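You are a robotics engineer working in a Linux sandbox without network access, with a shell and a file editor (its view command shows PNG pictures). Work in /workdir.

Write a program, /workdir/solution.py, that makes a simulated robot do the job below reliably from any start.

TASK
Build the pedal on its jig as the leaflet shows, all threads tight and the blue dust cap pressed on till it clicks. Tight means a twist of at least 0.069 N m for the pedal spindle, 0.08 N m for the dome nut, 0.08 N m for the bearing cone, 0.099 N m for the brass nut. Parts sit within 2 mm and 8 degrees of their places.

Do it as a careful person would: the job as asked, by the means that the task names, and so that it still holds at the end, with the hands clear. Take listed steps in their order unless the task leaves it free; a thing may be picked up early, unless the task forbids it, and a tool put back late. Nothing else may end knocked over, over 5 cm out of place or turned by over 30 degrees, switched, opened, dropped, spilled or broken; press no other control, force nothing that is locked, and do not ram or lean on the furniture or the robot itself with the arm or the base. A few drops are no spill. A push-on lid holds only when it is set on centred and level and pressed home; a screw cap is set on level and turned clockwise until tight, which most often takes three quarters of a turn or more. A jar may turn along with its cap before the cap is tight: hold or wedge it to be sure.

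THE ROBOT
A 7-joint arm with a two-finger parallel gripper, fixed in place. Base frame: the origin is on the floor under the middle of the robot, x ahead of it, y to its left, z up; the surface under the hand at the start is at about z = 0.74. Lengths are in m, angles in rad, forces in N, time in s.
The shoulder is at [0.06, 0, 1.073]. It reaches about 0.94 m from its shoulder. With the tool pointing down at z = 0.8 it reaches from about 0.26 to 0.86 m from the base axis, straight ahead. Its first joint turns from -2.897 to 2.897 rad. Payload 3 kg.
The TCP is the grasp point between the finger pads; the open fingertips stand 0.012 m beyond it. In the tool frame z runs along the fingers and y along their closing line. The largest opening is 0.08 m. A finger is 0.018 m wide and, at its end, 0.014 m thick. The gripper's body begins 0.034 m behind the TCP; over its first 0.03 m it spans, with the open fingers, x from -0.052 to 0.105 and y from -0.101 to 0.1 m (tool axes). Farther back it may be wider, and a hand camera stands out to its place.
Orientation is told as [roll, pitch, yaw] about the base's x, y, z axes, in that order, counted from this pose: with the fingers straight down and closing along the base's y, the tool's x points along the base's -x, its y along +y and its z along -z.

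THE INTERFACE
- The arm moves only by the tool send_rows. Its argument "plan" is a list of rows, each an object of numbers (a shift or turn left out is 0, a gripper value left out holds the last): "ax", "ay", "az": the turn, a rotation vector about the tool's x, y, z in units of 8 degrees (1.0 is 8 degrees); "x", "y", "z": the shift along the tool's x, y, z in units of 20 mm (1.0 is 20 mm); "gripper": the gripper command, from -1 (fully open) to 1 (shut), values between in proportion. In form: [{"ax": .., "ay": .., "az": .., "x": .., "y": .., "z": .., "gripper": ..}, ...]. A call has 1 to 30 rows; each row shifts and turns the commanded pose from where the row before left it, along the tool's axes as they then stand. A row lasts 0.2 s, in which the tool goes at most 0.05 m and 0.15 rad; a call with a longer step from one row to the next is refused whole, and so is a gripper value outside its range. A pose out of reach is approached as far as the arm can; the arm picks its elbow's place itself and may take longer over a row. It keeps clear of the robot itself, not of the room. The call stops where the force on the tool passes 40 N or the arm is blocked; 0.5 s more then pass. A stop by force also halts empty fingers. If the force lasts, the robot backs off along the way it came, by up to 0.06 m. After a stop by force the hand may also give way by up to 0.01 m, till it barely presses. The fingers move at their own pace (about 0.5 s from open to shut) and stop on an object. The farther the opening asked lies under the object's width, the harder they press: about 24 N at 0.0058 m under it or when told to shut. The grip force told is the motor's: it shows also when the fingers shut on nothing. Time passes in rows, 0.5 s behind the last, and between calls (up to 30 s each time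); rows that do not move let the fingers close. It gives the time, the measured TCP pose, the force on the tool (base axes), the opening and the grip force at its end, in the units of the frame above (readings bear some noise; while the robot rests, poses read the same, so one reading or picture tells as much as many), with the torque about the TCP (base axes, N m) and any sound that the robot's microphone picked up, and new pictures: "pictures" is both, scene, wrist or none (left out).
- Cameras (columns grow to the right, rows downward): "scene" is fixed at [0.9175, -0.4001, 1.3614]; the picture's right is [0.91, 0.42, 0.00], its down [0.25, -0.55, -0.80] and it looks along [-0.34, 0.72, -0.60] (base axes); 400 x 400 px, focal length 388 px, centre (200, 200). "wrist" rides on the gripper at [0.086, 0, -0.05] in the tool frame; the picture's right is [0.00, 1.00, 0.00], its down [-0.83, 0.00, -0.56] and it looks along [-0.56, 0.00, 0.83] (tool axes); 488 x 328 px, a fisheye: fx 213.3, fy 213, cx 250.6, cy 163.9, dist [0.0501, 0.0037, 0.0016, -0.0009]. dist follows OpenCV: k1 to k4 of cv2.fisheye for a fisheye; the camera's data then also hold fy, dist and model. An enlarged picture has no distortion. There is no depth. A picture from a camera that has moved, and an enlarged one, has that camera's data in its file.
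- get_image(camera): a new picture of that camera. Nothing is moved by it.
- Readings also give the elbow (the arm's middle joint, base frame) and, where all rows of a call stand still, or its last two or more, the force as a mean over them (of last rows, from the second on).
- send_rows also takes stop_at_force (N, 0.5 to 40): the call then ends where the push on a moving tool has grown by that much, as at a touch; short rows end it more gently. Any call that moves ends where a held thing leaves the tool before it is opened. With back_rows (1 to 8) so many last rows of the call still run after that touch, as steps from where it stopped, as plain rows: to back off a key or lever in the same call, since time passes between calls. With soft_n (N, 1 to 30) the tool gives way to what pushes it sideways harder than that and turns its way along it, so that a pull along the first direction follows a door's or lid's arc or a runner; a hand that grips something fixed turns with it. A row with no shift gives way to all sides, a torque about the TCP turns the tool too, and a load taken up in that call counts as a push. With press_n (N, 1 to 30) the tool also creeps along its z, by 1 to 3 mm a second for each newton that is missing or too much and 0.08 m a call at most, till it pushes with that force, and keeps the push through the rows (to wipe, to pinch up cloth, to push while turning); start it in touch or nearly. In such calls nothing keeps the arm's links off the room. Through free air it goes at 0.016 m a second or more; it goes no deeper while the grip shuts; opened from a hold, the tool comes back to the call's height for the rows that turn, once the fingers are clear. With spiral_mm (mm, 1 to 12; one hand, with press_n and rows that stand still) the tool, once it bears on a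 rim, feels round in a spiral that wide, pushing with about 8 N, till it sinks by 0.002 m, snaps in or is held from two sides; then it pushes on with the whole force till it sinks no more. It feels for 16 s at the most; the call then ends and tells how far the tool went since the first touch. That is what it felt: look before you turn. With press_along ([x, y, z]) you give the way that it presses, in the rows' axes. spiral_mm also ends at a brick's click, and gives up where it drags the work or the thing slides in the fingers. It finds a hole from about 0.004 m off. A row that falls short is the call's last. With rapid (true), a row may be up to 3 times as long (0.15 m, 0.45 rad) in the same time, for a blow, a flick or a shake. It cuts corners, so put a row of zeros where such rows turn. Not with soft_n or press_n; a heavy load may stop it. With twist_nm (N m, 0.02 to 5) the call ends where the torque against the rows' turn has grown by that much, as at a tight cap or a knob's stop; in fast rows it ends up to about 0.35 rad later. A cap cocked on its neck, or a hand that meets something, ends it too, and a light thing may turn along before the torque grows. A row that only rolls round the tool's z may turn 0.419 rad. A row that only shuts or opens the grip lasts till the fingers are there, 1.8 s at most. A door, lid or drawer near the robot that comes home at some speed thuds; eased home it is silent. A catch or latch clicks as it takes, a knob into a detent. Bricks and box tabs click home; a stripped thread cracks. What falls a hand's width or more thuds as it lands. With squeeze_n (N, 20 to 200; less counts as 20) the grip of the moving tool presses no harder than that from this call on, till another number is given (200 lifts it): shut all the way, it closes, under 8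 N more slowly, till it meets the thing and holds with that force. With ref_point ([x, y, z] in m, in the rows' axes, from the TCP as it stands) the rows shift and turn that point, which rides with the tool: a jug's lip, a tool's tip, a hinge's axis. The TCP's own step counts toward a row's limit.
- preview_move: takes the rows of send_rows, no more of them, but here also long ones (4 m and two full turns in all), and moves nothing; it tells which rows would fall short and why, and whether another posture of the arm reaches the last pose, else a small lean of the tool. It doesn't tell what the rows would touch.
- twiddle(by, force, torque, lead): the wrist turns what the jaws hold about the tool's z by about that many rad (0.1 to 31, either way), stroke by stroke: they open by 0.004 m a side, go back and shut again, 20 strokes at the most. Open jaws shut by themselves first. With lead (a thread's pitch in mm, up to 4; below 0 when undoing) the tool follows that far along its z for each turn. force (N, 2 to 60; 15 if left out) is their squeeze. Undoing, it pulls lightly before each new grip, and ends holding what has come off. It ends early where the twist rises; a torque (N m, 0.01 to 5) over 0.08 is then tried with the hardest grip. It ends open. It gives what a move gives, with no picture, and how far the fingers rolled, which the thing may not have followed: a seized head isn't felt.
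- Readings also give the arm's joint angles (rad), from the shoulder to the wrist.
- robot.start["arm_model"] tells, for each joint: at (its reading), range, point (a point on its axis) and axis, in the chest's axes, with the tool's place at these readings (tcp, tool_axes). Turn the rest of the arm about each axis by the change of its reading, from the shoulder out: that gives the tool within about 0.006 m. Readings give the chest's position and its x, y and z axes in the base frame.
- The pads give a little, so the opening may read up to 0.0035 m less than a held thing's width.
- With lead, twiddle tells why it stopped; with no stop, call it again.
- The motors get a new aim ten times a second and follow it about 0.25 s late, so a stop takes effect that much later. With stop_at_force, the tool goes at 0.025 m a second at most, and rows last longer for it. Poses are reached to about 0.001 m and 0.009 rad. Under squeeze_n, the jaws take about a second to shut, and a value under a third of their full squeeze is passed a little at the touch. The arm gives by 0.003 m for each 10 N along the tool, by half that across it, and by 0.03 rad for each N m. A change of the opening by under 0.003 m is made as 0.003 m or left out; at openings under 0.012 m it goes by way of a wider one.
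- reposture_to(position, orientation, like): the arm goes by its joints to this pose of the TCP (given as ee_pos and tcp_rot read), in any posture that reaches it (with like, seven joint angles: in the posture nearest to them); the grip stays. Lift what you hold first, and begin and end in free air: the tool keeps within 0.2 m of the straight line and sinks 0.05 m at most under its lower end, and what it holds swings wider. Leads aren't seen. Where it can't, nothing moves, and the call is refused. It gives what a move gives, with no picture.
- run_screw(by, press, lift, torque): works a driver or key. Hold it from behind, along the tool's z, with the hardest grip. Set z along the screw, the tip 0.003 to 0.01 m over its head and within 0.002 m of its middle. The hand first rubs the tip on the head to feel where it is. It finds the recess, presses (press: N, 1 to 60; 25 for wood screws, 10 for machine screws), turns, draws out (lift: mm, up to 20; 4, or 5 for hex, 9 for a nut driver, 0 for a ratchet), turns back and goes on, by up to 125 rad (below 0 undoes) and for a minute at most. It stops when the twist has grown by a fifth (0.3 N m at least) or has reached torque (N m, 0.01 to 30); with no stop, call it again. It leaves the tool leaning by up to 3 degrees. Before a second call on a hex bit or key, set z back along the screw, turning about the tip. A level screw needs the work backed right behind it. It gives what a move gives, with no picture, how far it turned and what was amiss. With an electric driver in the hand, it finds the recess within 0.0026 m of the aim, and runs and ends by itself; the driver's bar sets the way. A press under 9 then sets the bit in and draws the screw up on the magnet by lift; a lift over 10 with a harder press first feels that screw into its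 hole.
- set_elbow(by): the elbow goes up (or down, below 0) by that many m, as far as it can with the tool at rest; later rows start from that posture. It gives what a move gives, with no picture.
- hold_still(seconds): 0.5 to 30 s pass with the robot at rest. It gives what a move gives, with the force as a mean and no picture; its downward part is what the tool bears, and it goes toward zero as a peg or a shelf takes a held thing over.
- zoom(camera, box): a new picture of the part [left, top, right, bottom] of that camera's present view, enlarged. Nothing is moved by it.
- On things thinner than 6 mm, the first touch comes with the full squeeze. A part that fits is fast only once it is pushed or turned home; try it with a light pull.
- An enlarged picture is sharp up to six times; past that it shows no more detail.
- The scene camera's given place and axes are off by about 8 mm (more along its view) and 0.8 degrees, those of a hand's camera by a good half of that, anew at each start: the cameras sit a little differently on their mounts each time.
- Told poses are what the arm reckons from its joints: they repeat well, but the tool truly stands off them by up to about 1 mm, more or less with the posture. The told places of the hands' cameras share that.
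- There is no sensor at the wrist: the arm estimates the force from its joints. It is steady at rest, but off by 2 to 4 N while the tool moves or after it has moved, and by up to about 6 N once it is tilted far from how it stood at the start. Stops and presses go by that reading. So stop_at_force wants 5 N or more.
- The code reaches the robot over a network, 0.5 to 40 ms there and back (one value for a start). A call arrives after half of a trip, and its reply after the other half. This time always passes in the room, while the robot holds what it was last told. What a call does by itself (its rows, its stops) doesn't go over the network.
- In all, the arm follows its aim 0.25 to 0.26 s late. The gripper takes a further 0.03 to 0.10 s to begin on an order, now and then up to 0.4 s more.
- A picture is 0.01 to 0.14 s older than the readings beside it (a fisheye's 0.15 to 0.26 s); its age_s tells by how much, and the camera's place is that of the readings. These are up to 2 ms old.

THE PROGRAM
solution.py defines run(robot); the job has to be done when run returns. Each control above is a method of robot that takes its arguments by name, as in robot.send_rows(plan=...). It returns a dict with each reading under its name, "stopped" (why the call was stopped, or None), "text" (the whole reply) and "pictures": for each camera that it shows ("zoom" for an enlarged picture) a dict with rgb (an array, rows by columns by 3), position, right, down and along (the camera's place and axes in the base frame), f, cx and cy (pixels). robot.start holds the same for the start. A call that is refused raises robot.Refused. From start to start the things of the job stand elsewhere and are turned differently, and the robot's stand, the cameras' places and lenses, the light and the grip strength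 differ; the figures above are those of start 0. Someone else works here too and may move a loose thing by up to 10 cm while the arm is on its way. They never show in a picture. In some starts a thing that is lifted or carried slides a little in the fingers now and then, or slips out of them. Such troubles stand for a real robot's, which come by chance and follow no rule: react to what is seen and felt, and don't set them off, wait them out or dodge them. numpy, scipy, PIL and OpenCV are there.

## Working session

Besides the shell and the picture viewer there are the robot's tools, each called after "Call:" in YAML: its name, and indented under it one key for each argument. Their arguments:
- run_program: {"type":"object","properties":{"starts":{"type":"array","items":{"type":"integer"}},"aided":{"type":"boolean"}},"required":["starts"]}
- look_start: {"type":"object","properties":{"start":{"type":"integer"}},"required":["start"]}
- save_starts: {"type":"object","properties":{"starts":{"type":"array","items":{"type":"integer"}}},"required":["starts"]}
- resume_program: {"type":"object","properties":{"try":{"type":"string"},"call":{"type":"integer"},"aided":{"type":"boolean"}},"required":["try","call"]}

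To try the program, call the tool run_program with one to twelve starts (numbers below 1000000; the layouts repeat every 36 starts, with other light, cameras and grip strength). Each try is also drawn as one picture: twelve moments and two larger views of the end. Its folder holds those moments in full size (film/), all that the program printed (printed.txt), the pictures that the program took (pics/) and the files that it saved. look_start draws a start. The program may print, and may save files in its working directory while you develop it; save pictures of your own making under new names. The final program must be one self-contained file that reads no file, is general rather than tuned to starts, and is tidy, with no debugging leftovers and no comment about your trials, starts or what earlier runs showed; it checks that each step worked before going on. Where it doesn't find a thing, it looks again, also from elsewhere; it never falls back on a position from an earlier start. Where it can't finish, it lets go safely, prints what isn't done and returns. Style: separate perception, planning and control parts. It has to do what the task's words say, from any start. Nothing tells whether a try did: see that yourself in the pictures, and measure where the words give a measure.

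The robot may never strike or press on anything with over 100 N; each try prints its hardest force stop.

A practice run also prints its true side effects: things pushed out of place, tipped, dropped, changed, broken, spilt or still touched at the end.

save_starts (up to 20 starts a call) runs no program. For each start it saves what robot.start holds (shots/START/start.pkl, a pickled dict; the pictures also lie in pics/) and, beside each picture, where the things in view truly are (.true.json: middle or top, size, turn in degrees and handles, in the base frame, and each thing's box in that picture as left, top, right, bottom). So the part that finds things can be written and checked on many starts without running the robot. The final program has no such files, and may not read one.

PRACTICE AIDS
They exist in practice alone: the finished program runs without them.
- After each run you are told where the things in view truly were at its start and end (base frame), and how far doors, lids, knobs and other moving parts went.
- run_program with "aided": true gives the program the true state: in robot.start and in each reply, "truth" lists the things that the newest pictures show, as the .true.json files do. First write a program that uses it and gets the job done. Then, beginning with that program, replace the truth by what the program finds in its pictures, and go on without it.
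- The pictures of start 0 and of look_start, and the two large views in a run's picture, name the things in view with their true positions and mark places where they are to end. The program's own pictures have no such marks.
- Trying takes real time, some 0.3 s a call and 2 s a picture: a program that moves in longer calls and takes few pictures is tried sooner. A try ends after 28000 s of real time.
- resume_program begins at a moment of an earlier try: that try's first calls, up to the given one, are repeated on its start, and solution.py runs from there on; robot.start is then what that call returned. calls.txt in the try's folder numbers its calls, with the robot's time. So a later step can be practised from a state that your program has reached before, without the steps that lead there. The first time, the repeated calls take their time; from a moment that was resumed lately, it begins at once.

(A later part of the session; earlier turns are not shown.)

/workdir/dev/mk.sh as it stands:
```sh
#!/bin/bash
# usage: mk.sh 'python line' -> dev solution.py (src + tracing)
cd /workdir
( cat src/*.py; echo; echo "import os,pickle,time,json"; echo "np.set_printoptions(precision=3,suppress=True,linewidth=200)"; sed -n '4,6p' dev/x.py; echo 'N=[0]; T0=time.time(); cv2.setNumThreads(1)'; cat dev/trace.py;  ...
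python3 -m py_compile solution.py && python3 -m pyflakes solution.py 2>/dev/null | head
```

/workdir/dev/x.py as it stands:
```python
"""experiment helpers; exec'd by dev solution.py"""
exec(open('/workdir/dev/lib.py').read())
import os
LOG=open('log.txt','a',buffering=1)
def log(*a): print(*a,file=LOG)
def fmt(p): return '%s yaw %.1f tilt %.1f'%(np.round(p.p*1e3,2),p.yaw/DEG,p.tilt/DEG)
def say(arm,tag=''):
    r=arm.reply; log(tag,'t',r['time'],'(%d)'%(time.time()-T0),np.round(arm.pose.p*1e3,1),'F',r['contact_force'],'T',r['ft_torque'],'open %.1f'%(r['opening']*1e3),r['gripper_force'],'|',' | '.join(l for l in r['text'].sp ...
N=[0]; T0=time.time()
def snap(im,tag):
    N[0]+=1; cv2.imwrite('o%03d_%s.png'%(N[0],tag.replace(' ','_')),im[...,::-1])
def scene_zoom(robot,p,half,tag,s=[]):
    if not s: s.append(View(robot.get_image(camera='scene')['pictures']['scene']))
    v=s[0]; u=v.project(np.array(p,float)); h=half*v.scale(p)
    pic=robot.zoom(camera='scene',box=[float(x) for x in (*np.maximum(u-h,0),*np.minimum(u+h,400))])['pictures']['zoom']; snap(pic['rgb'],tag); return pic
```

```bash
cd /workdir; cat src/36_bench.py src/34_search.py; grep -n "survey\|dome\|TROUBLE" runs/033_start110/log.txt | cut -c1-330 | head -24
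```

```text
class Chart:
    """The colours that some views show on the bench's plane."""

    CELL = 4 * MM

    def __init__(self, views, centre, half):
        line = np.arange(-half, half, self.CELL)
        self.points = centre + np.stack([*np.meshgrid(line, line), np.zeros((len(line),) * 2)], -1)
        self.seen = np.array([view.colour_at(self.points) for view in views])

    def share(self, *colours):
        """For each cell, the share of its views that show one of the colours."""
        return np.float32(np.isin(self.seen, colours).sum(0) / np.maximum((self.seen != UNSEEN).sum(0), 1))

    def place(self, stencil, yaws, allowed=True):
        """The level pose in which a stencil fits best, and the fit (0 to 1).

        The stencil is a list of colours, each with the polygons (mm) that are to show them.
        """
        half = 2 + int(max(np.hypot(*q) for _, polygons in stencil for p in polygons for q in p) * MM / self.CELL)
        shares, found = [self.share(*colours) for colours, _ in stencil], []
        for yaw in yaws:
            fit = np.float32(allowed)
            for share, (_, polygons) in zip(shares, stencil):
                kernel = np.zeros((2 * half + 1,) * 2, np.float32)
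                outlines = [np.array(p) @ rot(yaw * Z)[:2, :2].T * MM / self.CELL + half for p in polygons]
                cv2.fillPoly(kernel, [np.int32(16 * outline) for outline in outlines], 1, shift=4)
                fit = fit * cv2.filter2D(share, -1, kernel / kernel.sum(), borderType=cv2.BORDER_CONSTANT)
            found.append((fit.max(), upright(self.points[np.unravel_index(fit.argmax(), fit.shape)], yaw)))
        return max(found, key=rating)

    def table(self):
        """The corners of the table's top, as far as it was seen."""
        wood = cv2.morphologyEx(np.uint8(self.share(WOOD, BOARD) > 0), cv2.MORPH_OPEN, np.ones((5, 5), np.uint8))
        _, labels, stats, _ = cv2.connectedComponentsWithStats(wood)
        points = self.points[labels == 1 + stats[1:, cv2.CC_STAT_AREA].argmax()]
        return points[ConvexHull(points[:, :2]).vertices]


def spot_jig(view, level):
    """Roughly where the view shows the jig's teal base with wood around it; None if it does not."""
    chart = Chart([view], np.array([0, 0, level + 0.01]), 1.0)
    stencil = [((TEAL,), [ngon(12, 45)]), ((WOOD, BOARD), [ngon(12, 75), ngon(12, 125)])]
    fit, pose = chart.place(stencil, [0], np.linalg.norm(chart.points[..., :2], axis=-1) < 0.95)
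    return fit, pose.p - 0.01 * Z


def find_leaflet(chart, views):
    """The pose at which the leaflet's white lower edge meets the wood, or None."""
    stencil = [((WOOD, BOARD), [rect(-210, 210, -22, -6)]), ((METAL,), [rect(-200, 200, 4, 14)]),
               ((WOOD,), [rect(-240, -220, 0, 12)]), ((WOOD,), [rect(220, 240, 0, 12)])]
    fit, pose = chart.place(stencil, np.arange(0, 360, 4) * DEG)
    if fit < 0.4:
        return None
    return fit_pose(LEAFLET.shape, pose, views, (10, 10, 0.2, 0.05, 0.05, 3), reaches=(10, 8, 6, 4, 3), pivot=np.zeros(3))


def find_boards(world, views):
    """Places both boards; gives whether they showed clearly."""
    chart = Chart(views, world.jig.pose([0, 0, 0.01]), 0.5)
    stencil = [((BOARD,), [box(168, 228)]), ((WOOD, METAL, BLACK, TEAL), [box(184, 244), box(208, 268)])]
    allowed, outlines = np.ones(chart.points.shape[:2], bool), []
    for _ in world.boards:
        fit, pose = chart.place(stencil, np.arange(0, 180, 3) * DEG, allowed)
        if fit < 0.4:
            return False
        allowed &= np.linalg.norm(chart.points - pose.p, axis=-1) > 0.17
        pose = fit_pose(BLANK, pose.shifted(-0.01 * Z), views, (8, 8, 0.2, 0.05, 0.05, 4), reaches=(7, 5, 3, 2, 1.2))
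        outlines.append([pose, pose.turned(math.pi * Z)])

    def merit(board, pose):
        if board.pose is not None:
            return -np.dot(board.pose.gap(pose), (10, 1))
        return sum(np.mean(view.colour_at(pose(part.home[1] + part.shape.core)) == part.kind.colour)
                   for part in world.parts if part.home[0] is board for view in views)

    choices = [poses for order in (outlines, outlines[::-1]) for poses in itertools.product(*order)]
    for board, pose in zip(world.boards, max(choices, key=lambda poses: sum(map(merit, world.boards, poses)))):
        board.pose = pose
    return True


def find_fixtures(world, views):
    """Places the table, the leaflet and the boards; gives whether all of them showed."""
    chart = Chart(views, world.jig.pose.p, 0.56)
    world.table = chart.table()
    world.leaflet.pose = find_leaflet(chart, views) or world.leaflet.pose
    return find_boards(world, views) and world.leaflet.pose is not None


def blobs(world, view, mask, least):
    """The mask's patches on the table that no known thing explains: outlines (pixels) and areas (m^2)."""
    scale = view.scale(np.array([*view.pose.p[:2], world.level]))
    solids = [(view.pose @ pose)(shape.hull) for shape, pose in view.hand[1:]]
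    for thing in world.known():
        pieces = list(map(thing.pose, thing.shape.corners))
        if thing.deck:
            base = pieces.pop(0)
            pieces += [base[[i, (i + 1) % 4, i + 4, (i + 1) % 4 + 4]] for i in range(4)]
        solids += pieces
    on_table = cv2.erode(np.uint8(view.covered([world.table], 0)), np.ones((5, 5), np.uint8))
    mask = on_table * (mask & ~view.covered(solids, round(3 * MM * scale)))
    mask[view.covered([world.leaflet.pose(LEAFLET.shape.hull)], round(9 * MM * scale))] = 0
    for operation, size in ((cv2.MORPH_CLOSE, 3 * MM), (cv2.MORPH_OPEN, 2.5 * MM)):
        mask = cv2.morphologyEx(mask, operation, np.ones((int(size * scale) | 1,) * 2, np.uint8))
    outlines = cv2.findContours(mask, cv2.RETR_EXTERNAL, cv2.CHAIN_APPROX_NONE)[0]
    found = [(outline[:, 0] + 0.5, cv2.contourArea(outline) / scale ** 2) for outline in outlines]
    return [(outline, area) for outline, area in found if area > least]


def find_clutter(world, views):
    """Takes large unexplained patches for things that are in the hand's way."""
    world.clutter = []
    for view in views:
        for outline, _ in blobs(world, view, np.isin(view.colours, (BRASS, AMBER, RED)), 0.0025):
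            corners = view.on_level(outline, world.level + 0.02)[:, :2] / MM
            corners = cv2.approxPolyDP(cv2.convexHull(np.float32(corners)), 4, True)[:, 0]
            if len(corners) > 2:
                shape = Shape(20).prism(corners.tolist(), 0, 50).done()
                world.clutter.append(Thing('clutter', Kind(shape, WOOD), Pose(world.level * Z)))


def seek(part, world, views):
    """The likeness and pose of the best match for a part among the patches that nothing explains."""
    kind, radius = part.kind, part.shape.radius
    seeds = []
    for view in views:
        for penalty, mask in ((0, view.colours == kind.colour), (0.7, view.busy)):
            for outline, _ in blobs(world, view, mask, min(0.15 * radius ** 2, 60 * MM ** 2)):
                sight = view.rays((outline.min(0) + outline.max(0)) / 2)
                size = np.linalg.norm(np.ptp(view.on_level(outline, world.level + 0.01), axis=0)) / 2
                seeds.append((penalty + abs(math.log(size / radius)), view, sight, abs(size - radius)))
    best, tried = (0, None), []
    for _, view, sight, excess in sorted(seeds, key=rating):
        point = view.pose.p + sight * (world.level + 0.008 - view.pose.p[2]) / sight[2]
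        if len(tried) < 10 and best[0] < SURE and all(np.linalg.norm(point - p) > 0.6 * radius for p in tried):
            tried.append(point)
            span = np.clip(excess + 0.2 * radius, 5 * MM, max(radius, 12 * MM))
            found = search(kind, views, resting_poses(kind, view.pose.p, sight, world), span, world.bodies())
            if found[0] > best[0] and world.bears(part, found[1]):
                best = found
    return best


def find_on_peg(world, part, views):
    """The likeness and pose of the best match for a part that stands on its peg."""
    guesses = [world.peg(part) @ Pose(R=R) for R in attitudes(part.kind, [Z])]
    return search(part.kind, views, guesses, 3 * MM, world.bodies([part]), level=True)


def find_parts(world, views, parts):
    """Looks for each part where it was, or on its peg, and then for the others all over the table."""
    for part in parts:
        last, part.pose = part.pose, None
        score, pose = search(part.kind, views, [last], 3 * MM, world.bodies()) if last else find_on_peg(world, part, views)
        if score > LIKELY and not world.taken(part, pose):
            part.pose = pose
    find_clutter(world, views)
    for part in sorted(parts, key=lambda part: -part.shape.radius):
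        if part.pose is None:
            score, pose = seek(part, world, views)
            if score > LIKELY and not world.taken(part, pose):
                part.pose = pose

LIKELY, SURE = 0.3, 0.42    # likenesses from which a thing counts as found, and as found beyond doubt


class Matcher:
    """Scores rough poses of one kind of thing against the edges and colours of several views."""

    WAYS = 8

    def __init__(self, kind, views, centre, span, step, others=()):
        self.kind, self.step, self.others = kind, step, others
        self.maps = []
        around = centre + (kind.shape.radius + span) * np.array(list(itertools.product((-1, 1), (-1, 1), (0,))))
        around = np.vstack([around, centre + kind.shape.radius * Z])
        for view in views:
            if view.inside(view.project(centre), -0.5 * span * view.scale(centre)):
                part = view.crop(around, 0.01, step / 3)
                if part is not None:
                    self.maps.append((part, self._cues(part, step * part.scale(centre))))

    def _cues(self, view, cell):
        """Nearness to an edge of each direction, and to the right colour."""
        dx, dy = (cv2.Sobel(view.tone, cv2.CV_32F, *order) / 8 for order in ((1, 0), (0, 1)))
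        xx, xy, yy = (dx * dx).sum(2), (dx * dy).sum(2), (dy * dy).sum(2)
        slopes = [np.sqrt(np.abs(c * c * xx + 2 * c * s * xy + s * s * yy))
                  for c, s, _ in map(along, np.arange(self.WAYS) * math.pi / self.WAYS)]
        reach = np.ones((2 * max(1, round(cell / 3)) + 1,) * 2, np.uint8)
        cues = []
        for k, slope in enumerate(slopes):
            edge = np.clip((slope - 1.5 * slopes[k - self.WAYS // 2] - 0.008) / 0.035, 0, 1).astype(np.float32)
            near = cv2.GaussianBlur(cv2.dilate(edge, reach), (0, 0), cell / 3)
            cues.append(near - 0.6 * cv2.blur(near, (int(7 * cell) | 1,) * 2))
        cues.append(cv2.GaussianBlur(np.float32(view.colours == self.kind.colour), (0, 0), cell / 2))
        return np.array(cues)

    def scores(self, pose, shifts):
        """The score of the pose under each of the shifts."""
        shape, total, weight = self.kind.shape, np.zeros(len(shifts)), 0
        centre = pose(shape.centre)
        for view, cues in self.maps:
            points, tangents = visible_contour(view, shape, pose, self.others, most=70)
            if len(points) < 8:
                continue
            pixels, normals = image_normals(view, pose(points), tangents @ pose.R.T)
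            ways = np.round(np.arctan2(normals[:, 1], normals[:, 0]) / math.pi * self.WAYS).astype(int) % self.WAYS
            core = view.project(pose(shape.core[:20]))
            core = core[view.inside(core)]
            layers = np.r_[ways, np.full(len(core), self.WAYS)]
            shares = np.r_[np.ones(len(ways)), np.full(len(core), 0.35 * len(ways) / max(len(core), 1))]
            moved = np.round(view.project(centre + shifts) - view.project(centre)).astype(np.int32)
            pixels = np.vstack([pixels, core]).astype(np.int32)
            places = (layers * view.size[1] + pixels[:, 1]) * view.size[0] + pixels[:, 0]
            total += cues.take((moved[:, 1] * view.size[0] + moved[:, 0])[:, None] + places, mode='clip') @ shares
            weight += len(ways)
        return total / (weight + 10)

    def best(self, pose, shifts):
        scores = self.scores(pose, shifts)
        return scores.max(), pose.shifted(shifts[scores.argmax()])

    def climb(self, score, pose, turn, level=False):
        """Turns and shifts a pose step by step while its score rises."""
        shifts = self.step * lattice(2, 2, 0 if level else 2) * 0.7
        axes = [Z] if level else [*pose.R.T[:2 if not self.kind.period else 3]]
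        for _ in range(6):
            centre = pose(self.kind.shape.centre)
            tried = [pose] + [pose.turned(sign * turn * axis, centre) for axis in axes for sign in (1, -1)]
            gain, better = max((self.best(p, shifts) for p in tried), key=rating)
            if gain < score + 0.004:
                break
            score, pose = gain, better
        return score, pose


def lattice(*counts):
    return np.array(list(itertools.product(*[range(-n, n + 1) for n in counts])), float)


def likeness(kind, pose, views, others=()):
    """How well the views bear out that the thing has this pose, from 0 (not at all) to about 1."""
    support, count = edge_support(kind.shape, pose, views, others)
    core = pose(kind.shape.core)
    colours = np.concatenate([view.colour_at(core[~view.hidden(core, others)]) for view in views] + [[]])
    share = np.sum(colours == kind.colour) / (np.sum(colours != UNSEEN) + 5)
    usual = 0.05 if kind.colour in (METAL, BOARD) else 0.35
    in_view = max([np.mean(view.colour_at(core) != UNSEEN) for view in views] + [0])
    return support * count / (count + 25) * (0.55 + 0.55 * min(1, share / usual)) * min(1, in_view / 0.6), count


def crops(views, kind, pose, margin=0.012):
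    parts = [view.crop(pose(kind.shape.hull), margin) for view in views]
    return [part for part in parts if part is not None]


def search_step(kind):
    return np.clip(kind.shape.radius / 18, 0.8 * MM, 7 * MM)


def attitudes(kind, ups=None):
    return list(kind.orientations(1.7 * search_step(kind) / kind.shape.radius, ups))


def resting_poses(kind, eye, sight, world):
    """The ways in which the thing can rest with its middle on a line of sight."""
    shape, poses = kind.shape, []
    point = eye + sight * (world.level + 0.012 - eye[2]) / sight[2]
    floors = world.floor(point + 0.6 * shape.radius * lattice(1, 1, 0))
    for R, floor in itertools.product(attitudes(kind), {round(floor, 2): floor for floor in floors}.values()):
        height = floor - ((shape.hull - shape.centre) @ R[2]).min()
        poses.append(Pose(eye + sight * (height - eye[2]) / sight[2] - R @ shape.centre, R))
    return poses


def search(kind, views, guesses, span, others=(), level=False):
    """Looks for a thing within `span` of some guessed poses. Gives the likeness and the best pose."""
    shape, step = kind.shape, search_step(kind)
    middles = np.array([guess(shape.centre) for guess in guesses])
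    matcher = Matcher(kind, views, middles.mean(0), span + np.ptp(middles, axis=0).max() / 2, step,
                      [] if shape.radius > 0.03 else others)
    shifts = step * lattice(*[math.ceil(span / step)] * 2, 0)
    found = sorted((matcher.best(guess, shifts) for guess in guesses), key=lambda item: -item[0])
    distinct = found[:1]
    for score, pose in found:
        if score > 0.75 * found[0][0] and not any(alike(kind, pose, other, 0.35) for _, other in distinct):
            distinct.append((score, pose))
            if len(distinct) == (2 if level else 5):
                break
    results = []
    for score, pose in distinct:
        _, pose = matcher.climb(score, pose, 1.7 * step / shape.radius, level)
        parts = crops(views, kind, pose)
        spread = (4, 4, 0.1, 0.05, 0.05, 5) if level else (4, 4, 4, 6, 6, 8)
        pose = fit_pose(shape, pose, parts, spread, others, np.array([1.2, 0.9, 0.6, 0.4]) * step / MM + 0.3)
        score, count = likeness(kind, pose, parts, others)
        results.append(((score - 0.25) * count ** 0.5 * (1 + 0.05 * pose.R[2, 2]), score, pose))
    return max(results, key=rating)[1:]


def alike(kind, a, b, angle):
    """Whether two poses show the thing in about the same place and attitude."""
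    if np.linalg.norm(a(kind.shape.centre) - b(kind.shape.centre)) > angle * kind.shape.radius + 2 * MM:
        return False
    if not kind.period:
        cosine = a.R[:, 2] @ b.R[:, 2]
        return (abs(cosine) if kind.reversible else cosine) > math.cos(angle)
    return min((a @ twin).gap(b)[1] for twin in kind.twins) < angle

2:  44  54 survey #1 9.9s rod plate (-324.9 32.7 -0.1 y71.4 t0.3); cap (298.0 -118.6 8.3 y44.6 t2.1); block (62.9 -176.1 -1.0 y-25.4 t0.3); block (3.2 86.2 -1.1 y-123.1 t0.4); dome nut (-48.6 -114.6 -0.7 y52.5 t14.7); dome nut (25.9 3.6 10.4 y104.1 t18.8)
3:  44  54 awkward ['dome nut']
4:  67  57  look #2 dome nut s0.82 flat (27.0 0.9 10.1 y104.4 t0.2) moved 1.0 0.5s
5:  67  57  plan transfer dome nut NONE 0.8s
6:  67  57  plan transfer dome nut NONE 0.3s
7:  67  57  plan transfer dome nut NONE 0.3s
8:  67  57  plan transfer dome nut NONE 0.2s
10:  71  60  plan sweep dome nut c9.5 w4 pad[5 8] pick f92 l0 o14 > f174 l0 z11 o12 10.2s
19: 136 103  look #7 dome nut s0.33 FREE (31.4 -41.6 5.6 y55.3 t83.3) moved 5.7 0.4s
20: 143 106  look #8 dome nut s0.22 flat (31.7 -41.0 5.9 y-83.3 t90.0) moved 6.2 0.7s
21: 151 109  look #9 dome nut s0.24 flat (21.0 -39.8 5.3 y-78.9 t90.0) moved 4.1 1.4s
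22: 151 109 TROUBLE the dome nut is not where it was o80.0 F0.1
23: 164 133 survey #10 3.8s rod plate (-324.6 32.7 0.1 y71.4 t0.1); cap (297.8 -118.5 8.3 y44.6 t0.8); block (63.2 -176.2 -0.9 y-25.5 t0.4); block (3.5 86.1 -1.3 y-123.4 t0.2); dome nut (-47.1 -114.7 -1.9 y60.2 t3.1); dome nut (-164.5 -93.0 22.0 y-85.2 t165.1)
24: 164 133 awkward ['dome nut']
25: 177 136  look #11 dome nut s0.18 flat (-164.8 -92.7 22.0 y-70.4 t180.0) moved 1.2 0.3s
26: 181 139  look #12 dome nut s0.21 FREE (-158.7 -85.5 17.6 y-141.9 t103.0) moved 6.9 0.7s
27: 185 142  look #13 dome nut s0.24 flat (-167.8 -81.1 15.9 y-48.4 t90.0) moved 7.7 1.2s
28: 185 142 TROUBLE the dome nut is not where it was o80.0 F0.0
29: 198 166 survey #14 4.9s rod plate (-324.6 32.6 0.3 y71.5 t0.5); cap (297.6 -118.8 8.4 y44.6 t1.9); block (62.9 -175.9 -0.8 y-24.9 t0.5); block (3.1 85.9 -0.6 y-123.2 t0.4); dome nut (-48.7 -114.4 0.2 y54.5 t12.6); dome nut (-169.7 -89.1 9.7 y109.4 t20.0)
30: 198 166 awkward ['dome nut']
31: 212 169  look #15 dome nut s0.19 flat (-168.4 -89.8 10.0 y89.0 t0.0) moved 1.6 0.3s
32: 220 174  look #16 dome nut s0.19 flat (-168.3 -90.2 10.6 y90.2 t0.1) moved 1.7 0.8s
33: 224 177  look #17 dome nut s0.27 flat (-176.3 -90.0 8.4 y117.3 t0.1) moved 7.3 1.3s
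34: 224 177 TROUBLE the dome nut is not where it was o80.0 F0.1
```

```bash
cd /workdir; dev/mk.sh 'LAST=0'
```

```text
(no output)
```

Call:
run_program:
  starts: [124,148,151]

```text
start 124: the program ran to its end; ended at 133 s after 106 calls; force stops 0; side effects: none; picture: runs/034_start124/film.png
truly, at the start (base frame, m): red seal ring middle [0.388, 0.313, 0.766], turned -26.0 degrees; ball cage middle [0.442, 0.287, 0.764], turned -26.0 degrees; ball cage middle [0.496, 0.26, 0.764], turned -26.0 degrees; rod plate middle [0.568, 0.196, 0.783], turned -52.0 degrees; pedal barrel middle [0.555, 0.427, 0.785], turned -26.0 degrees; rubber block middle [0.86, -0.018, 0.775], turned 96.0 degrees; amber reflector middle [0.778, 0.175, 0.779], turned -49.0 degrees; rubber block middle [0.704, -0.028, 0.775], turned -131.0 degrees; amber reflector middle [0.816, 0.131, 0.779], turned -49.0 degrees; cup plate middle [0.465, 0.333, 0.767], turned -26.0 degrees; cone washer middle [0.771, 0.092, 0.763], turned -49.0 degrees; pedal spindle middle [0.479, 0.464, 0.816], turned -26.0 degrees; bearing cone middle [0.733, 0.135, 0.766], turned -49.0 degrees; brass nut middle [0.809, 0.048, 0.763], turned -49.0 degrees; blue dust cap middle [0.535, 0.143, 0.754], turned 20.0 degrees; folded yellow t-shirt middle [0.3, 0.576, 0.771], turned -44.0 degrees
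truly, at the end (base frame, m): red seal ring middle [0.388, 0.313, 0.766], turned -26.0 degrees; ball cage middle [0.496, 0.26, 0.764], turned -26.0 degrees; rod plate middle [0.568, 0.196, 0.783], turned -52.0 degrees; pedal barrel middle [0.555, 0.427, 0.785], turned -26.0 degrees; rubber block middle [0.86, -0.018, 0.775], turned 96.0 degrees; amber reflector middle [0.778, 0.175, 0.779], turned -49.0 degrees; rubber block middle [0.704, -0.028, 0.775], turned -131.0 degrees; amber reflector middle [0.816, 0.131, 0.779], turned -49.0 degrees; cup plate middle [0.465, 0.333, 0.767], turned -26.0 degrees; cone washer middle [0.771, 0.092, 0.763], turned -49.0 degrees; pedal spindle middle [0.479, 0.464, 0.816], turned -26.0 degrees; dome nut middle [0.61, 0.056, 0.746], turned 4.0 degrees; dome nut middle [0.668, 0.372, 0.746], turned 151.0 degrees; bearing cone middle [0.733, 0.135, 0.766], turned -49.0 degrees; brass nut middle [0.809, 0.048, 0.763], turned -49.0 degrees; blue dust cap middle [0.535, 0.143, 0.754], turned 20.0 degrees

start 148: the program ran to its end; ended at 236 s after 151 calls; force stops 0; side effects: none; picture: runs/034_start148/film.png
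truly, at the start (base frame, m): red seal ring middle [0.324, 0.487, 0.766], turned -54.0 degrees; ball cage middle [0.359, 0.438, 0.764], turned -54.0 degrees; ball cage middle [0.394, 0.39, 0.764], turned -54.0 degrees; rod plate middle [0.581, 0.458, 0.792], turned 132.0 degrees; pedal barrel middle [0.525, 0.509, 0.785], turned -54.0 degrees; rubber block middle [0.493, 0.249, 0.775], turned -96.0 degrees; amber reflector middle [0.693, 0.28, 0.779], turned -45.0 degrees; rubber block middle [0.573, 0.317, 0.775], turned -158.0 degrees; amber reflector middle [0.734, 0.239, 0.779], turned -45.0 degrees; cup plate middle [0.401, 0.469, 0.767], turned -54.0 degrees; pedal spindle middle [0.476, 0.578, 0.816], turned -54.0 degrees; dome nut middle [0.699, 0.427, 0.746], turned -173.0 degrees; bearing cone middle [0.65, 0.237, 0.766], turned -45.0 degrees; blue dust cap middle [0.647, 0.471, 0.754], turned -2.0 degrees
truly, at the end (base frame, m): red seal ring middle [0.324, 0.487, 0.766], turned -54.0 degrees; ball cage middle [0.359, 0.438, 0.764], turned -54.0 degrees; ball cage middle [0.394, 0.39, 0.764], turned -54.0 degrees; rod plate middle [0.581, 0.458, 0.792], turned 132.0 degrees; pedal barrel middle [0.525, 0.509, 0.785], turned -54.0 degrees; rubber block middle [0.493, 0.249, 0.775], turned -96.0 degrees; amber reflector middle [0.692, 0.281, 0.779], turned -45.0 degrees; rubber block middle [0.573, 0.317, 0.775], turned -158.0 degrees; amber reflector middle [0.734, 0.239, 0.779], turned -45.0 degrees; cup plate middle [0.401, 0.469, 0.767], turned -54.0 degrees; cone washer middle [0.691, 0.196, 0.763], turned -45.0 degrees; pedal spindle middle [0.476, 0.578, 0.816], turned -54.0 degrees; dome nut middle [0.485, 0.344, 0.746], turned 99.0 degrees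; dome nut middle [0.661, 0.438, 0.745], turned 179.0 degrees; bearing cone middle [0.65, 0.237, 0.766], turned -45.0 degrees; brass nut middle [0.732, 0.155, 0.763], turned -45.0 degrees

start 151: the program ran to its end; ended at 255 s after 162 calls; force stops 0; side effects: none; picture: runs/034_start151/film.png
truly, at the start (base frame, m): red seal ring middle [0.809, 0.336, 0.766], turned 180.0 degrees; ball cage middle [0.749, 0.336, 0.764], turned 180.0 degrees; ball cage middle [0.689, 0.337, 0.764], turned 180.0 degrees; rod plate middle [0.87, 0.178, 0.784], turned -55.0 degrees; pedal barrel middle [0.709, 0.161, 0.785], turned 180.0 degrees; rubber block middle [0.493, 0.371, 0.775], turned -127.0 degrees; amber reflector middle [0.416, 0.245, 0.779], turned -179.0 degrees; rubber block middle [0.382, -0.015, 0.775], turned -64.0 degrees; amber reflector middle [0.358, 0.244, 0.779], turned -179.0 degrees; cup plate middle [0.749, 0.284, 0.767], turned 180.0 degrees; cone washer middle [0.357, 0.304, 0.763], turned -179.0 degrees; pedal spindle middle [0.794, 0.16, 0.816], turned 180.0 degrees; dome nut middle [0.276, 0.224, 0.756], turned -61.0 degrees; bearing cone middle [0.415, 0.305, 0.766], turned -179.0 degrees; brass nut middle [0.299, 0.303, 0.763], turned -179.0 degrees; blue dust cap middle [0.554, 0.399, 0.754], turned -106.0 degrees
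truly, at the end (base frame, m): red seal ring middle [0.809, 0.336, 0.766], turned 180.0 degrees; ball cage middle [0.749, 0.336, 0.764], turned 180.0 degrees; ball cage middle [0.689, 0.337, 0.764], turned 180.0 degrees; rod plate middle [0.87, 0.178, 0.784], turned -55.0 degrees; pedal barrel middle [0.709, 0.161, 0.785], turned 180.0 degrees; rubber block middle [0.493, 0.371, 0.775], turned -127.0 degrees; amber reflector middle [0.416, 0.245, 0.779], turned 179.0 degrees; rubber block middle [0.6, 0.345, 0.775], turned -27.0 degrees; amber reflector middle [0.358, 0.244, 0.779], turned -179.0 degrees; cup plate middle [0.749, 0.284, 0.767], turned 180.0 degrees; cone washer middle [0.357, 0.304, 0.763], turned -179.0 degrees; pedal spindle middle [0.794, 0.16, 0.816], turned 180.0 degrees; dome nut middle [0.516, 0.314, 0.745], turned 134.0 degrees; dome nut middle [0.276, 0.224, 0.756], turned -61.0 degrees; bearing cone middle [0.415, 0.305, 0.766], turned -179.0 degrees; brass nut middle [0.299, 0.303, 0.763], turned -179.0 degrees
```

```bash
cd /workdir; for r in 124 148 151; do echo == $r; cut -c1-190 runs/034_start$r/log.txt; done
```

```text
== 124
  42  56 cal 6 s0.84 [682.39 243.85 740.03] yaw -45.0 tilt 0.0 [-1.4 -0.3 -6.8 -4.5 -0.7 -6.8 -0.2  0.2 -0.2  0.1 -0.4]
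  42  56 survey #1 13.3s rod plate (-47.5 -115.1 0.6 y173.2 t0.1); cap (-32.9 -175.3 -0.2 y45.0 t0.6); block (207.5 -173.0 -0.5 y-85.7 t0.8); block (313.2 -61.8 -0.9 y139.5 t0.4); dome nut (
  42  56 awkward ['dome nut', 'dome nut']
  63  59  look #2 dome nut s0.81 flat (99.5 -160.1 5.5 y175.2 t90.0) moved 0.7 0.2s
  63  59  plan transfer dome nut c14.2 w13 pad[ 0 10] pick f-64 l15 o23 > f-68 l-50 z4 o19 0.5s
  69  62  conf #3 s0.83 alone 0.81/205 flat (99.6 -160.0 5.6 y-100.3 t90.0) d [0.2 0.  0.1]
  71  64  align 2 [-0.5 -0.3 -0.6] 0.2deg
  76  68  took o11.5/12.7 F42 off [0.3 0.  0.1]
  81  71  hold #4 s0.88 d [ 0.29 -0.02 -0.47] [-0.1  0.6  0.1] o11.5
  85  75  align 4 [ 0.2 -0.4 -0.3] 0.2deg
  87  76  release (81.6 -181.9 4.2 y-68.9 t25.0)
  97  81  look #5 dome nut s0.87 flat (81.1 -184.4 0.0 y49.1 t0.1) moved 4.9 0.2s
 102  84  look #6 dome nut s0.83 flat (6.0 54.1 0.1 y75.1 t0.1) moved 0.8 0.3s
 102  84  plan transfer dome nut c3.7 w13 pad[5 9] pick f75 l-5 o23 > f136 l-5 z0 o23 1.1s
 108  87  conf #7 s0.84 alone 0.76/178 flat (5.9 53.9 0.6 y75.0 t0.1) d [-0.2 -0.1  0.6]
 110  89  align 2 [-0.1  0.5  0.1] 0.2deg
 115  93  took o11.5/12.7 F42 off [-0.2  0.   0.1]
 119  96  hold #8 s0.83 d [ 0.06 -0.01  0.1 ] [-0.2  0.1 -0.1] o11.5
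 123 100  align 4 [ 0.5 -0.3 -0. ] 0.1deg
 125 101  release (-99.9 79.9 0.6 y136.3 t0.2)
 132 106  look #9 dome nut s0.83 flat (-100.4 80.2 0.0 y76.3 t0.1) moved 0.6 0.3s
 132 106 awkward []
 132 106 END real 142 cpu 27 rss 295
== 148
  42  54 cal 6 s0.74 [611.72 385.07 739.79] yaw -45.0 tilt 0.0 [-0.   5.   0.2 -3.1 -5.2  6.5  0.7 -0.4  0.4 -0.1 -0.2]
  42  54 survey #1 40.9s rod plate (-70.2 29.5 9.2 y177.4 t4.3); cap (-36.1 86.3 -0.9 y45.0 t1.7); block (10.3 -177.7 -0.8 y-49.8 t0.4); block (22.6 -71.6 -0.9 y-113.3 t0.6); dome nut (31.4 
  42  54 awkward ['dome nut', 'dome nut']
  75  57  look #2 dome nut s0.81 flat (31.8 90.9 0.1 y52.3 t0.1) moved 1.4 0.2s
  75  57  plan transfer dome nut c1.8 w11 pad[-5  8] pick f-97 l-10 o21 > f173 l-10 z0 o21 0.5s
  88  62  conf #3 s0.77 alone 0.75/178 flat (31.8 91.2 0.5 y-7.4 t0.2) d [0.2 0.2 0.4]
  89  64  align 2 [ 0.  -0.6 -0.2] 0.2deg
  94  68  took o10.2/11.0 F26 off [-0.6  0.   0. ]
 100  71  hold #4 s0.91 d [0.2  0.   0.12] [ 0.4 -0.2 -0.1] o10.2
 102  73  align 2 [ 0.5 -0.2  0.5] 0.2deg
 104  74  release (-60.2 -119.9 0.6 y-95.9 t0.0)
 109  79  look #5 dome nut s0.81 flat (-60.1 -118.2 0.1 y-95.8 t0.2) moved 1.7 0.2s
 114  82  look #6 dome nut s0.78 flat (10.2 21.2 10.1 y122.9 t0.2) moved 3.9 0.3s
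 114  82  plan transfer dome nut NONE 0.5s
 114  82  plan transfer dome nut NONE 0.2s
 114  82  plan transfer dome nut NONE 0.2s
 114  82  plan transfer dome nut NONE 0.2s
 114  82  plan transfer dome nut NONE 0.2s
 114  82  plan transfer dome nut NONE 0.2s
 119  85  look #7 reflector s0.69 FREE (129.3 -18.4 7.0 y4.5 t0.3) moved 4.8 0.3s
 124  88  look #8 reflector s0.82 flat (131.8 -17.2 9.3 y0.6 t0.1) moved 1.5 0.6s
 124  88  plan sweep dome nut c10.5 w4 pad[-5  8] pick f90 l0 o14 > f45 l0 z11 o14 4.9s
 136  91  conf #9 s0.87 alone 0.77/90 flat (131.8 -17.0 9.9 y0.4 t0.4) d [ 0.1 -0.1  0.5]
 141  96  align 5 [-0.3  0.4 -0.2] 0.2deg
 146 100  took o3.1/3.7 F26 off [-0.2  0.   0.1]
 151 103  hold #10 s0.94 d [0.17 0.01 0.03] [0.5 0.1 0. ] o3.1
 159 113  align 10 [0.1 0.1 0.1] 0.7deg
 171 120  hold #11 s0.98 d [ 0.   -0.    0.15] [-0.3 -0.  -0. ] o3.1
 176 126  align 6 [-0.1 -0.  -1.1] 0.9deg
 179 127  release (132.2 -17.0 10.8 y-179.5 t1.2)
 186 132  look #12 dome nut s0.41 FREE (-25.7 41.6 5.3 y81.2 t126.3) moved 13.9 0.3s
 193 135  look #13 dome nut s0.13 FREE (-25.8 41.4 5.7 y80.3 t127.8) moved 14.0 0.7s
 202 139  look #14 dome nut s0.36 flat (-27.2 36.2 5.2 y-177.3 t90.0) moved 17.2 1.3s
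 202 139  plan transfer dome nut NONE 0.3s
 202 139  plan transfer dome nut NONE 0.0s
 202 139  plan transfer dome nut NONE 0.0s
 202 139  plan transfer dome nut NONE 0.0s
 202 139  plan transfer dome nut NONE 0.0s
 209 142  look #15 reflector s0.86 flat (131.9 -16.0 10.0 y1.4 t2.1) moved 2.1 0.3s
 209 142  plan sweep dome nut NONE 0.0s
 209 142 awkward ['dome nut']
 226 145  look #16 dome nut s0.38 FREE (-26.0 49.1 17.6 y144.0 t103.5) moved 13.6 0.3s
 231 148  look #17 dome nut s0.40 FREE (-25.2 30.5 5.3 y124.5 t96.5) moved 6.0 0.7s
 231 148  plan transfer dome nut NONE 0.0s
 231 148  plan transfer dome nut NONE 0.0s
 231 148  plan transfer dome nut NONE 0.0s
 231 148  plan transfer dome nut NONE 0.0s
 231 148  plan transfer dome nut NONE 0.0s
 231 148  plan transfer dome nut NONE 0.0s
 235 151  look #18 reflector s0.81 flat (130.1 -16.6 10.7 y-0.1 t0.2) moved 1.2 0.2s
 235 151  plan sweep dome nut NONE 0.0s
 235 151 END real 315 cpu 86 rss 282
== 151
  65  62 cal 6 s0.77 [540.19 244.96 740.15] yaw -180.0 tilt 0.0 [-0.3  1.4  3.8  2.1  5.   6.7 -0.  -0.1 -0.1 -0.2  0.6]
  65  62 survey #1 14.7s rod plate (-325.1 64.4 2.0 y-54.9 t6.4); cap (-13.7 -153.6 -1.0 y180.0 t0.5); block (159.4 257.8 68.9 y113.2 t179.1); block (45.1 -127.3 -0.4 y51.9 t0.4); dome nut (
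  65  62 awkward ['block', 'dome nut']
  95  66  look #2 block s0.77 FREE (160.5 256.6 0.0 y114.6 t0.1) moved 2.1 0.6s
 100  69  look #3 block s0.76 flat (160.0 256.8 -0.2 y115.8 t0.2) moved 1.6 1.5s
 100  69  plan transfer block c2.4 w29 pad[0 4] pick f-154 l15 o39 > f-117 l15 z0 o39 2.9s
 114  74  conf #4 s0.75 alone 0.66/330 flat (159.8 256.8 -0.3 y115.9 t0.2) d [ 0.2  0.  -0. ]
 118  78  align 4 [-0.2 -0.4 -0.3] 0.3deg
 123  82  took o27.6/28.7 F40 off [ 0.4 -0.   0.4]
 126  84 REFUSED reposture_to it found no way there; nothing moved
 134  88  hold #5 s0.48 d [-0.02 -0.04 -0.15] [-0.1  0.1 -0.1] o27.6
 136  90  align 2 [0.2 0.3 0.7] 0.4deg
 139  91  release (-56.7 -101.7 -0.4 y152.7 t0.4)
 150  99  look #6 block s0.71 flat (-57.0 -102.3 -0.0 y152.7 t0.1) moved 0.7 0.8s
 154 102  look #7 dome nut s0.78 flat (22.1 -5.4 10.1 y-129.9 t0.2) moved 2.8 0.3s
 154 102  plan transfer dome nut NONE 0.8s
 154 102  plan transfer dome nut NONE 0.2s
 154 102  plan transfer dome nut NONE 0.2s
 154 102  plan transfer dome nut NONE 0.2s
 154 102  plan transfer dome nut NONE 0.2s
 159 105  look #8 reflector s0.76 FREE (122.0 0.8 8.4 y-2.3 t1.1) moved 3.2 0.3s
 163 108  look #9 reflector s0.78 flat (124.5 -0.1 9.7 y1.2 t0.0) moved 0.8 0.6s
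 163 108  plan sweep dome nut c11.6 w4 pad[5 9] pick f-88 l0 o14 > f169 l0 z11 o12 3.4s
 170 111  conf #10 s0.75 alone 0.77/116 flat (124.0 0.1 9.5 y-0.4 t0.3) d [ 0.4 -0.1 -0.2]
 171 113  align 2 [ 0.2  0.2 -0.1] 0.4deg
 177 117  took o3.4/3.7 F20 off [0.2 0.  0.1]
 183 120  hold #11 s0.80 d [-0.46  0.03 -0.39] [-1.1  0.2 -0.6] o3.4
 185 122  align 2 [0.2 0.1 0.5] 0.3deg
 197 129  hold #12 s0.84 d [-0.17  0.    0.03] [ 0.7 -0.2 -0.1] o3.4
 203 135  align 6 [-0.   0.1  0.6] 0.6deg
 205 136  release (124.0 -0.1 9.7 y-0.6 t0.7)
 212 141  look #13 dome nut s0.39 flat (16.7 -46.4 5.5 y-108.7 t89.9) moved 5.1 0.3s
 219 146  look #14 dome nut s0.46 flat (16.3 -46.4 5.0 y-111.2 t89.9) moved 5.0 0.6s
 219 146  plan transfer dome nut c26.5 w13 pad[ 6 10] pick f-91 l-5 o21 > f75 l-5 z6 o23 0.4s
 229 150  look #15 dome nut s0.47 FREE (10.9 -29.7 3.9 y-121.2 t97.2) moved 7.5 1.1s
 229 150 TROUBLE the dome nut lies otherwise than it seemed o21.1 F0.1
 229 150  conf #16 s0.47 alone 0.24/12 FREE (10.9 -29.7 3.9 y-121.2 t97.2) d [ 5.5 -4.8 -1.8]
 231 151 awkward ['dome nut']
 240 154  look #17 dome nut s0.38 flat (5.6 -30.7 15.5 y4.1 t90.0) moved 13.6 0.2s
 251 159  look #18 dome nut s0.44 flat (10.6 -32.3 5.3 y46.6 t90.0) moved 3.4 0.7s
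 251 159  plan transfer dome nut NONE 0.0s
 251 159  plan transfer dome nut NONE 0.0s
 251 159  plan transfer dome nut NONE 0.0s
 251 159  plan transfer dome nut NONE 0.0s
 251 159  plan transfer dome nut NONE 0.0s
 255 162  look #19 reflector s0.88 flat (125.0 -1.1 10.5 y-0.6 t0.1) moved 1.1 0.2s
 255 162  plan sweep dome nut NONE 0.0s
 255 162 END real 303 cpu 45 rss 277
```

```bash
cd /workdir; cat src/30_view.py; grep -h " look #" runs/03[234]_*/log.txt | sed -E 's/.* look #[0-9]+ (.*) s([0-9.]+) (flat|FREE).*/\1|\2/' | python3 -c "
import sys,collections,numpy as np
d=collections.defaultdict(list)
for l in sys.stdin:
    k,s=l.strip().split('|'); d[k].append(float(s))
for k,v in d.items(): print(k,len(v),np.round(sorted(v)[:14],2),np.median(v))
"
```

```text
# ----------------------------------------------------------------------------------------------
# Perception
# ----------------------------------------------------------------------------------------------

class View:
    """A picture with its camera. Pixel (0, 0) is the top left corner of the first pixel."""

    def __init__(self, picture):
        self.rgb = np.ascontiguousarray(picture['rgb'])
        self.size = np.array(self.rgb.shape[1::-1])
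        axes = np.array([picture['right'], picture['down'], picture['along']], float).T
        self.told = Pose(picture['position'], Rotation.from_matrix(axes).as_matrix())
        self.pose = self.told
        self.swivel = Pose()    # from the real camera to this picture's
        self.f = np.array([picture['f'], picture.get('fy', picture['f'])], float)
        self.c = np.array([picture['cx'], picture['cy']], float)
        self.dist = np.array(picture['dist'], float) if picture.get('model') == 'fisheye' else None
        self.hand = []          # the hand's shapes and their poses in the camera's frame

    def _bent(self, angle):
        return angle * (1 + sum(k * angle ** (2 * i + 2) for i, k in enumerate(self.dist)))

    def project(self, points, pose=None):
        pose = pose or self.pose
        q = (points - pose.p) @ pose.R
        if self.dist is None:
            return q[..., :2] / np.maximum(q[..., 2:], 1e-4) * self.f + self.c
        r = np.maximum(np.linalg.norm(q[..., :2], axis=-1, keepdims=True), 1e-9)
        return q[..., :2] / r * self._bent(np.arctan2(r, q[..., 2:])) * self.f + self.c

    def rays(self, pixels):
        q = (np.asarray(pixels, float) - self.c) / self.f
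        r = np.maximum(np.linalg.norm(q, axis=-1, keepdims=True), 1e-9)
        angles = np.linspace(0, 1.5, 300)
        angle = np.arctan(r) if self.dist is None else np.interp(r, self._bent(angles), angles)
        return np.concatenate([q / r * np.sin(angle), np.cos(angle)], -1) @ self.pose.R.T

    def on_level(self, pixels, z):
        rays = self.rays(pixels)
        return self.pose.p + rays * (z - self.pose.p[2]) / np.minimum(rays[..., 2:], -1e-3)

    def inside(self, pixels, margin=2):
        return ((pixels > margin) & (pixels < self.size - margin)).all(-1)

    def scale(self, point):
        """Pixels per metre at a point."""
        way = point - self.pose.p
        return self.f[0] / (np.linalg.norm(way) if self.dist is not None else max(way @ self.pose.R[:, 2], 0.02))

    def tone(self):
        """Brightness and two colour differences on a logarithmic scale; the latter fade in the grainy darks."""
        smooth = cv2.GaussianBlur(self.rgb.astype(np.float32), (0, 0), 0.7)
        r, g, b = cv2.split(1.3 * cv2.log(smooth + 70))
        return cv2.merge([cv2.log(smooth + 14).mean(2), r - b, 1.2 * (g - (r + b) / 2)])

    def colours(self):
        """The colour class of each pixel, judged against the bench's wood."""
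        r, g, b = cv2.split(cv2.log(cv2.GaussianBlur(self.rgb.astype(np.float32), (0, 0), 1.0) + 6))
        light, red, blue = (r + g + b) / 3, r - g, b - g
        probes = np.stack([light[::5, ::5], red[::5, ::5], blue[::5, ::5]], -1).reshape(-1, 3)
        wood = probes[(probes[:, 1] > 0.08) & (probes[:, 2] < -0.15) & (probes[:, 2] > -0.6)]
        if len(wood) > 0.05 * len(probes):
            wood = np.median(wood[wood[:, 0] <= np.percentile(wood[:, 0], 60)], 0)
        else:
            wood = np.median(probes[:, 0]), 0.25, -0.3
        light, red, blue = light - wood[0], red - wood[1], blue - wood[2]
        classes = np.full(light.shape, WOOD, np.uint8)
        grey = blue - red > 0.27
        for colour, where in ((BOARD, (light > 0.1) & (red < -0.03)), (METAL, grey),
                              (BLACK, (light < -0.95) | grey & (light < -0.45)), (TEAL, red < -0.35),
                              (BLUE, blue > 0.48), (BRASS, blue < -0.17), (AMBER, (blue < -0.25) & (red > 0.13)),
                              (RED, red + blue > 0.3), (UNSEEN, self.rgb.max(2) == 0)):
            classes[where] = colour
        return classes

    def busy(self):
        """Where the picture has sharper edges than wood has."""
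        slope = sum(cv2.Sobel(self.tone, cv2.CV_32F, *order) ** 2 for order in ((1, 0), (0, 1))).sum(2)
        seen = cv2.erode(np.uint8(self.colours != UNSEEN), np.ones((15, 15), np.uint8)) > 0
        return seen & (slope > (8 * 0.045) ** 2)

    def crop(self, points, margin, pixel=0.0):
        """The part around the points, with pixels no finer than `pixel`; None if they are out of view."""
        points = np.atleast_2d(points)
        scale, pixels = self.scale(points.mean(0)), self.project(points)
        low = np.maximum(pixels.min(0) - margin * scale, 0).astype(int)
        high = np.minimum(pixels.max(0) + margin * scale, self.size).astype(int)
        size = ((high - low) / max(1, pixel * scale)).astype(int)
        if (size < 12).any():
            return None
        window, part = np.s_[low[1]:high[1], low[0]:high[0]], copy.copy(self)
        part.__dict__.pop('tone', None)
        part.rgb = cv2.resize(self.rgb[window], tuple(size), interpolation=cv2.INTER_AREA)
        part.colours = cv2.resize(self.colours[window], tuple(size), interpolation=cv2.INTER_NEAREST_EXACT)
        part.size, part.f, part.c = size, self.f * size / (high - low), (self.c - low) * size / (high - low)
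        return part

    def colour_at(self, points):
        pixels = self.project(points)
        column, row = np.moveaxis(np.clip(pixels, 0, self.size - 1).astype(int), -1, 0)
        ahead = (points - self.pose.p) @ self.pose.R[:, 2] > 0
        return np.where(self.inside(pixels) & ahead, self.colours[row, column], UNSEEN)

    def covered(self, solids, grow):
        """The pixels that the convex solids (arrays of corners) cover, widened by `grow` pixels."""
        mask = np.zeros(self.rgb.shape[:2], np.uint8)
        for corners in solids:
            pixels = np.clip(self.project(corners), -1e4, 1e4).astype(np.int32)
            cv2.fillConvexPoly(mask, cv2.convexHull(pixels), 1)
        return cv2.dilate(mask, np.ones((2 * grow + 1,) * 2, np.uint8)) > 0

    def hidden(self, points, others=()):
        """Which of the points the hand or the other (shape, pose) pairs hide."""
        return hidden_from(self.pose.p, points, [(s, self.pose @ p) for s, p in self.hand] + list(others))


def hidden_from(eye, points, bodies):
    """Which of the points the (shape, pose) pairs hide from an eye."""
    hidden, rays = np.zeros(len(points), bool), unit(points - eye)
    for shape, pose in bodies:
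        to_centre = pose(shape.centre) - eye
        near = ~hidden & (to_centre @ to_centre - (rays @ to_centre) ** 2 < (shape.radius + MM) ** 2)
        if near.any():
            back = pose.inv()
            hidden[near] = shape.hides(back(points[near]), back(eye))
    return hidden


def sample(image, pixels):
    pixels = (pixels - 0.5).astype(np.float32)
    return cv2.remap(image, pixels[..., 0], pixels[..., 1], cv2.INTER_LINEAR, borderMode=cv2.BORDER_REPLICATE)


def visible_contour(view, shape, pose, others=(), most=500):
    """Points and tangents (shape's frame) of the shape's edges that show in the view."""
    eye = pose.inv()(view.pose.p)
    points, tangents = shape.contour(eye)
    keep = np.flatnonzero(view.inside(view.project(pose(points))))
    keep = keep[::1 + len(keep) // (2 * most)]
    keep = keep[~shape.hides(points[keep], eye)]
    keep = keep[~view.hidden(pose(points[keep]), others)]
    return points[keep], tangents[keep]


def image_normals(view, points, tangents):
    pixels = view.project(points)
    run = unit(view.project(points + 1e-4 * tangents) - pixels)
    return pixels, np.stack([-run[:, 1], run[:, 0]], 1)


def find_edges(view, pixels, normals, reach):
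    """Offset along each normal to the best edge within `reach` pixels, and that edge's strength."""
    step = max(0.5, reach / 14)
    offsets = np.arange(-round(reach / step) - 3, round(reach / step) + 4) * step
    lines = pixels[:, None] + offsets[None, :, None] * normals[:, None]
    run = np.stack([normals[:, 1], -normals[:, 0]], 1)[:, None]
    profile = sum(sample(view.tone, lines + k * run) for k in (-1.5, 0, 1.5)) / 3
    k = 2 if step < 0.8 else 1
    slope = np.linalg.norm(profile[:, 2 * k:] - profile[:, :-2 * k], axis=2)
    offsets = offsets[k:-k]
    mid, left, right = slope[:, 1:-1], slope[:, :-2], slope[:, 2:]
    merit = (mid >= left) * (mid > right) * np.sqrt(mid) * np.exp(-0.7 * (offsets[1:-1] / reach) ** 2)
    best = (np.arange(len(pixels)), merit.argmax(1))
    curve = np.minimum(left[best] - 2 * mid[best] + right[best], -1e-6)
    fine = np.clip(0.5 * (left[best] - right[best]) / curve, -0.5, 0.5)
    return offsets[1:-1][best[1]] + fine * step, mid[best] * (merit[best] > 0)


def edge_weight(strength):
    return np.clip((strength - 0.025) / 0.1, 0, 1)


dome nut 462 [0.   0.   0.   0.03 0.04 0.05 0.07 0.07 0.09 0.09 0.13 0.14 0.16 0.16] 0.79
cap 27 [0.69 0.75 0.75 0.78 0.79 0.81 0.81 0.82 0.82 0.83 0.84 0.85 0.86 0.88] 0.88
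reflector 140 [0.62 0.67 0.67 0.68 0.68 0.68 0.68 0.69 0.69 0.69 0.69 0.7  0.7  0.7 ] 0.76
spindle 24 [0.71 0.73 0.77 0.79 0.81 0.82 0.83 0.83 0.83 0.83 0.83 0.84 0.84 0.84] 0.84
seal 28 [0.83 0.83 0.86 0.87 0.87 0.88 0.88 0.88 0.89 0.9  0.9  0.9  0.91 0.91] 0.91
cage 35 [0.47 0.48 0.7  0.72 0.73 0.73 0.74 0.74 0.77 0.79 0.79 0.8  0.8  0.81] 0.81
rod plate 42 [0.61 0.72 0.72 0.79 0.79 0.8  0.8  0.8  0.8  0.81 0.81 0.82 0.84 0.86] 0.87
barrel 25 [0.6  0.68 0.69 0.7  0.73 0.73 0.74 0.76 0.79 0.79 0.81 0.81 0.83 0.83] 0.83
block 102 [0.15 0.17 0.17 0.52 0.53 0.61 0.62 0.64 0.64 0.64 0.64 0.64 0.65 0.65] 0.755
cup plate 37 [0.66 0.66 0.67 0.68 0.69 0.71 0.72 0.72 0.72 0.73 0.73 0.74 0.74 0.74] 0.76
cone 8 [0.86 0.91 0.94 0.95 0.95 0.96 0.96 0.99] 0.95
washer 7 [0.77 0.8  0.8  0.81 0.82 0.86 0.87] 0.81
brass nut 7 [0.87 0.88 0.89 0.89 0.89 0.9  0.9 ] 0.89
```

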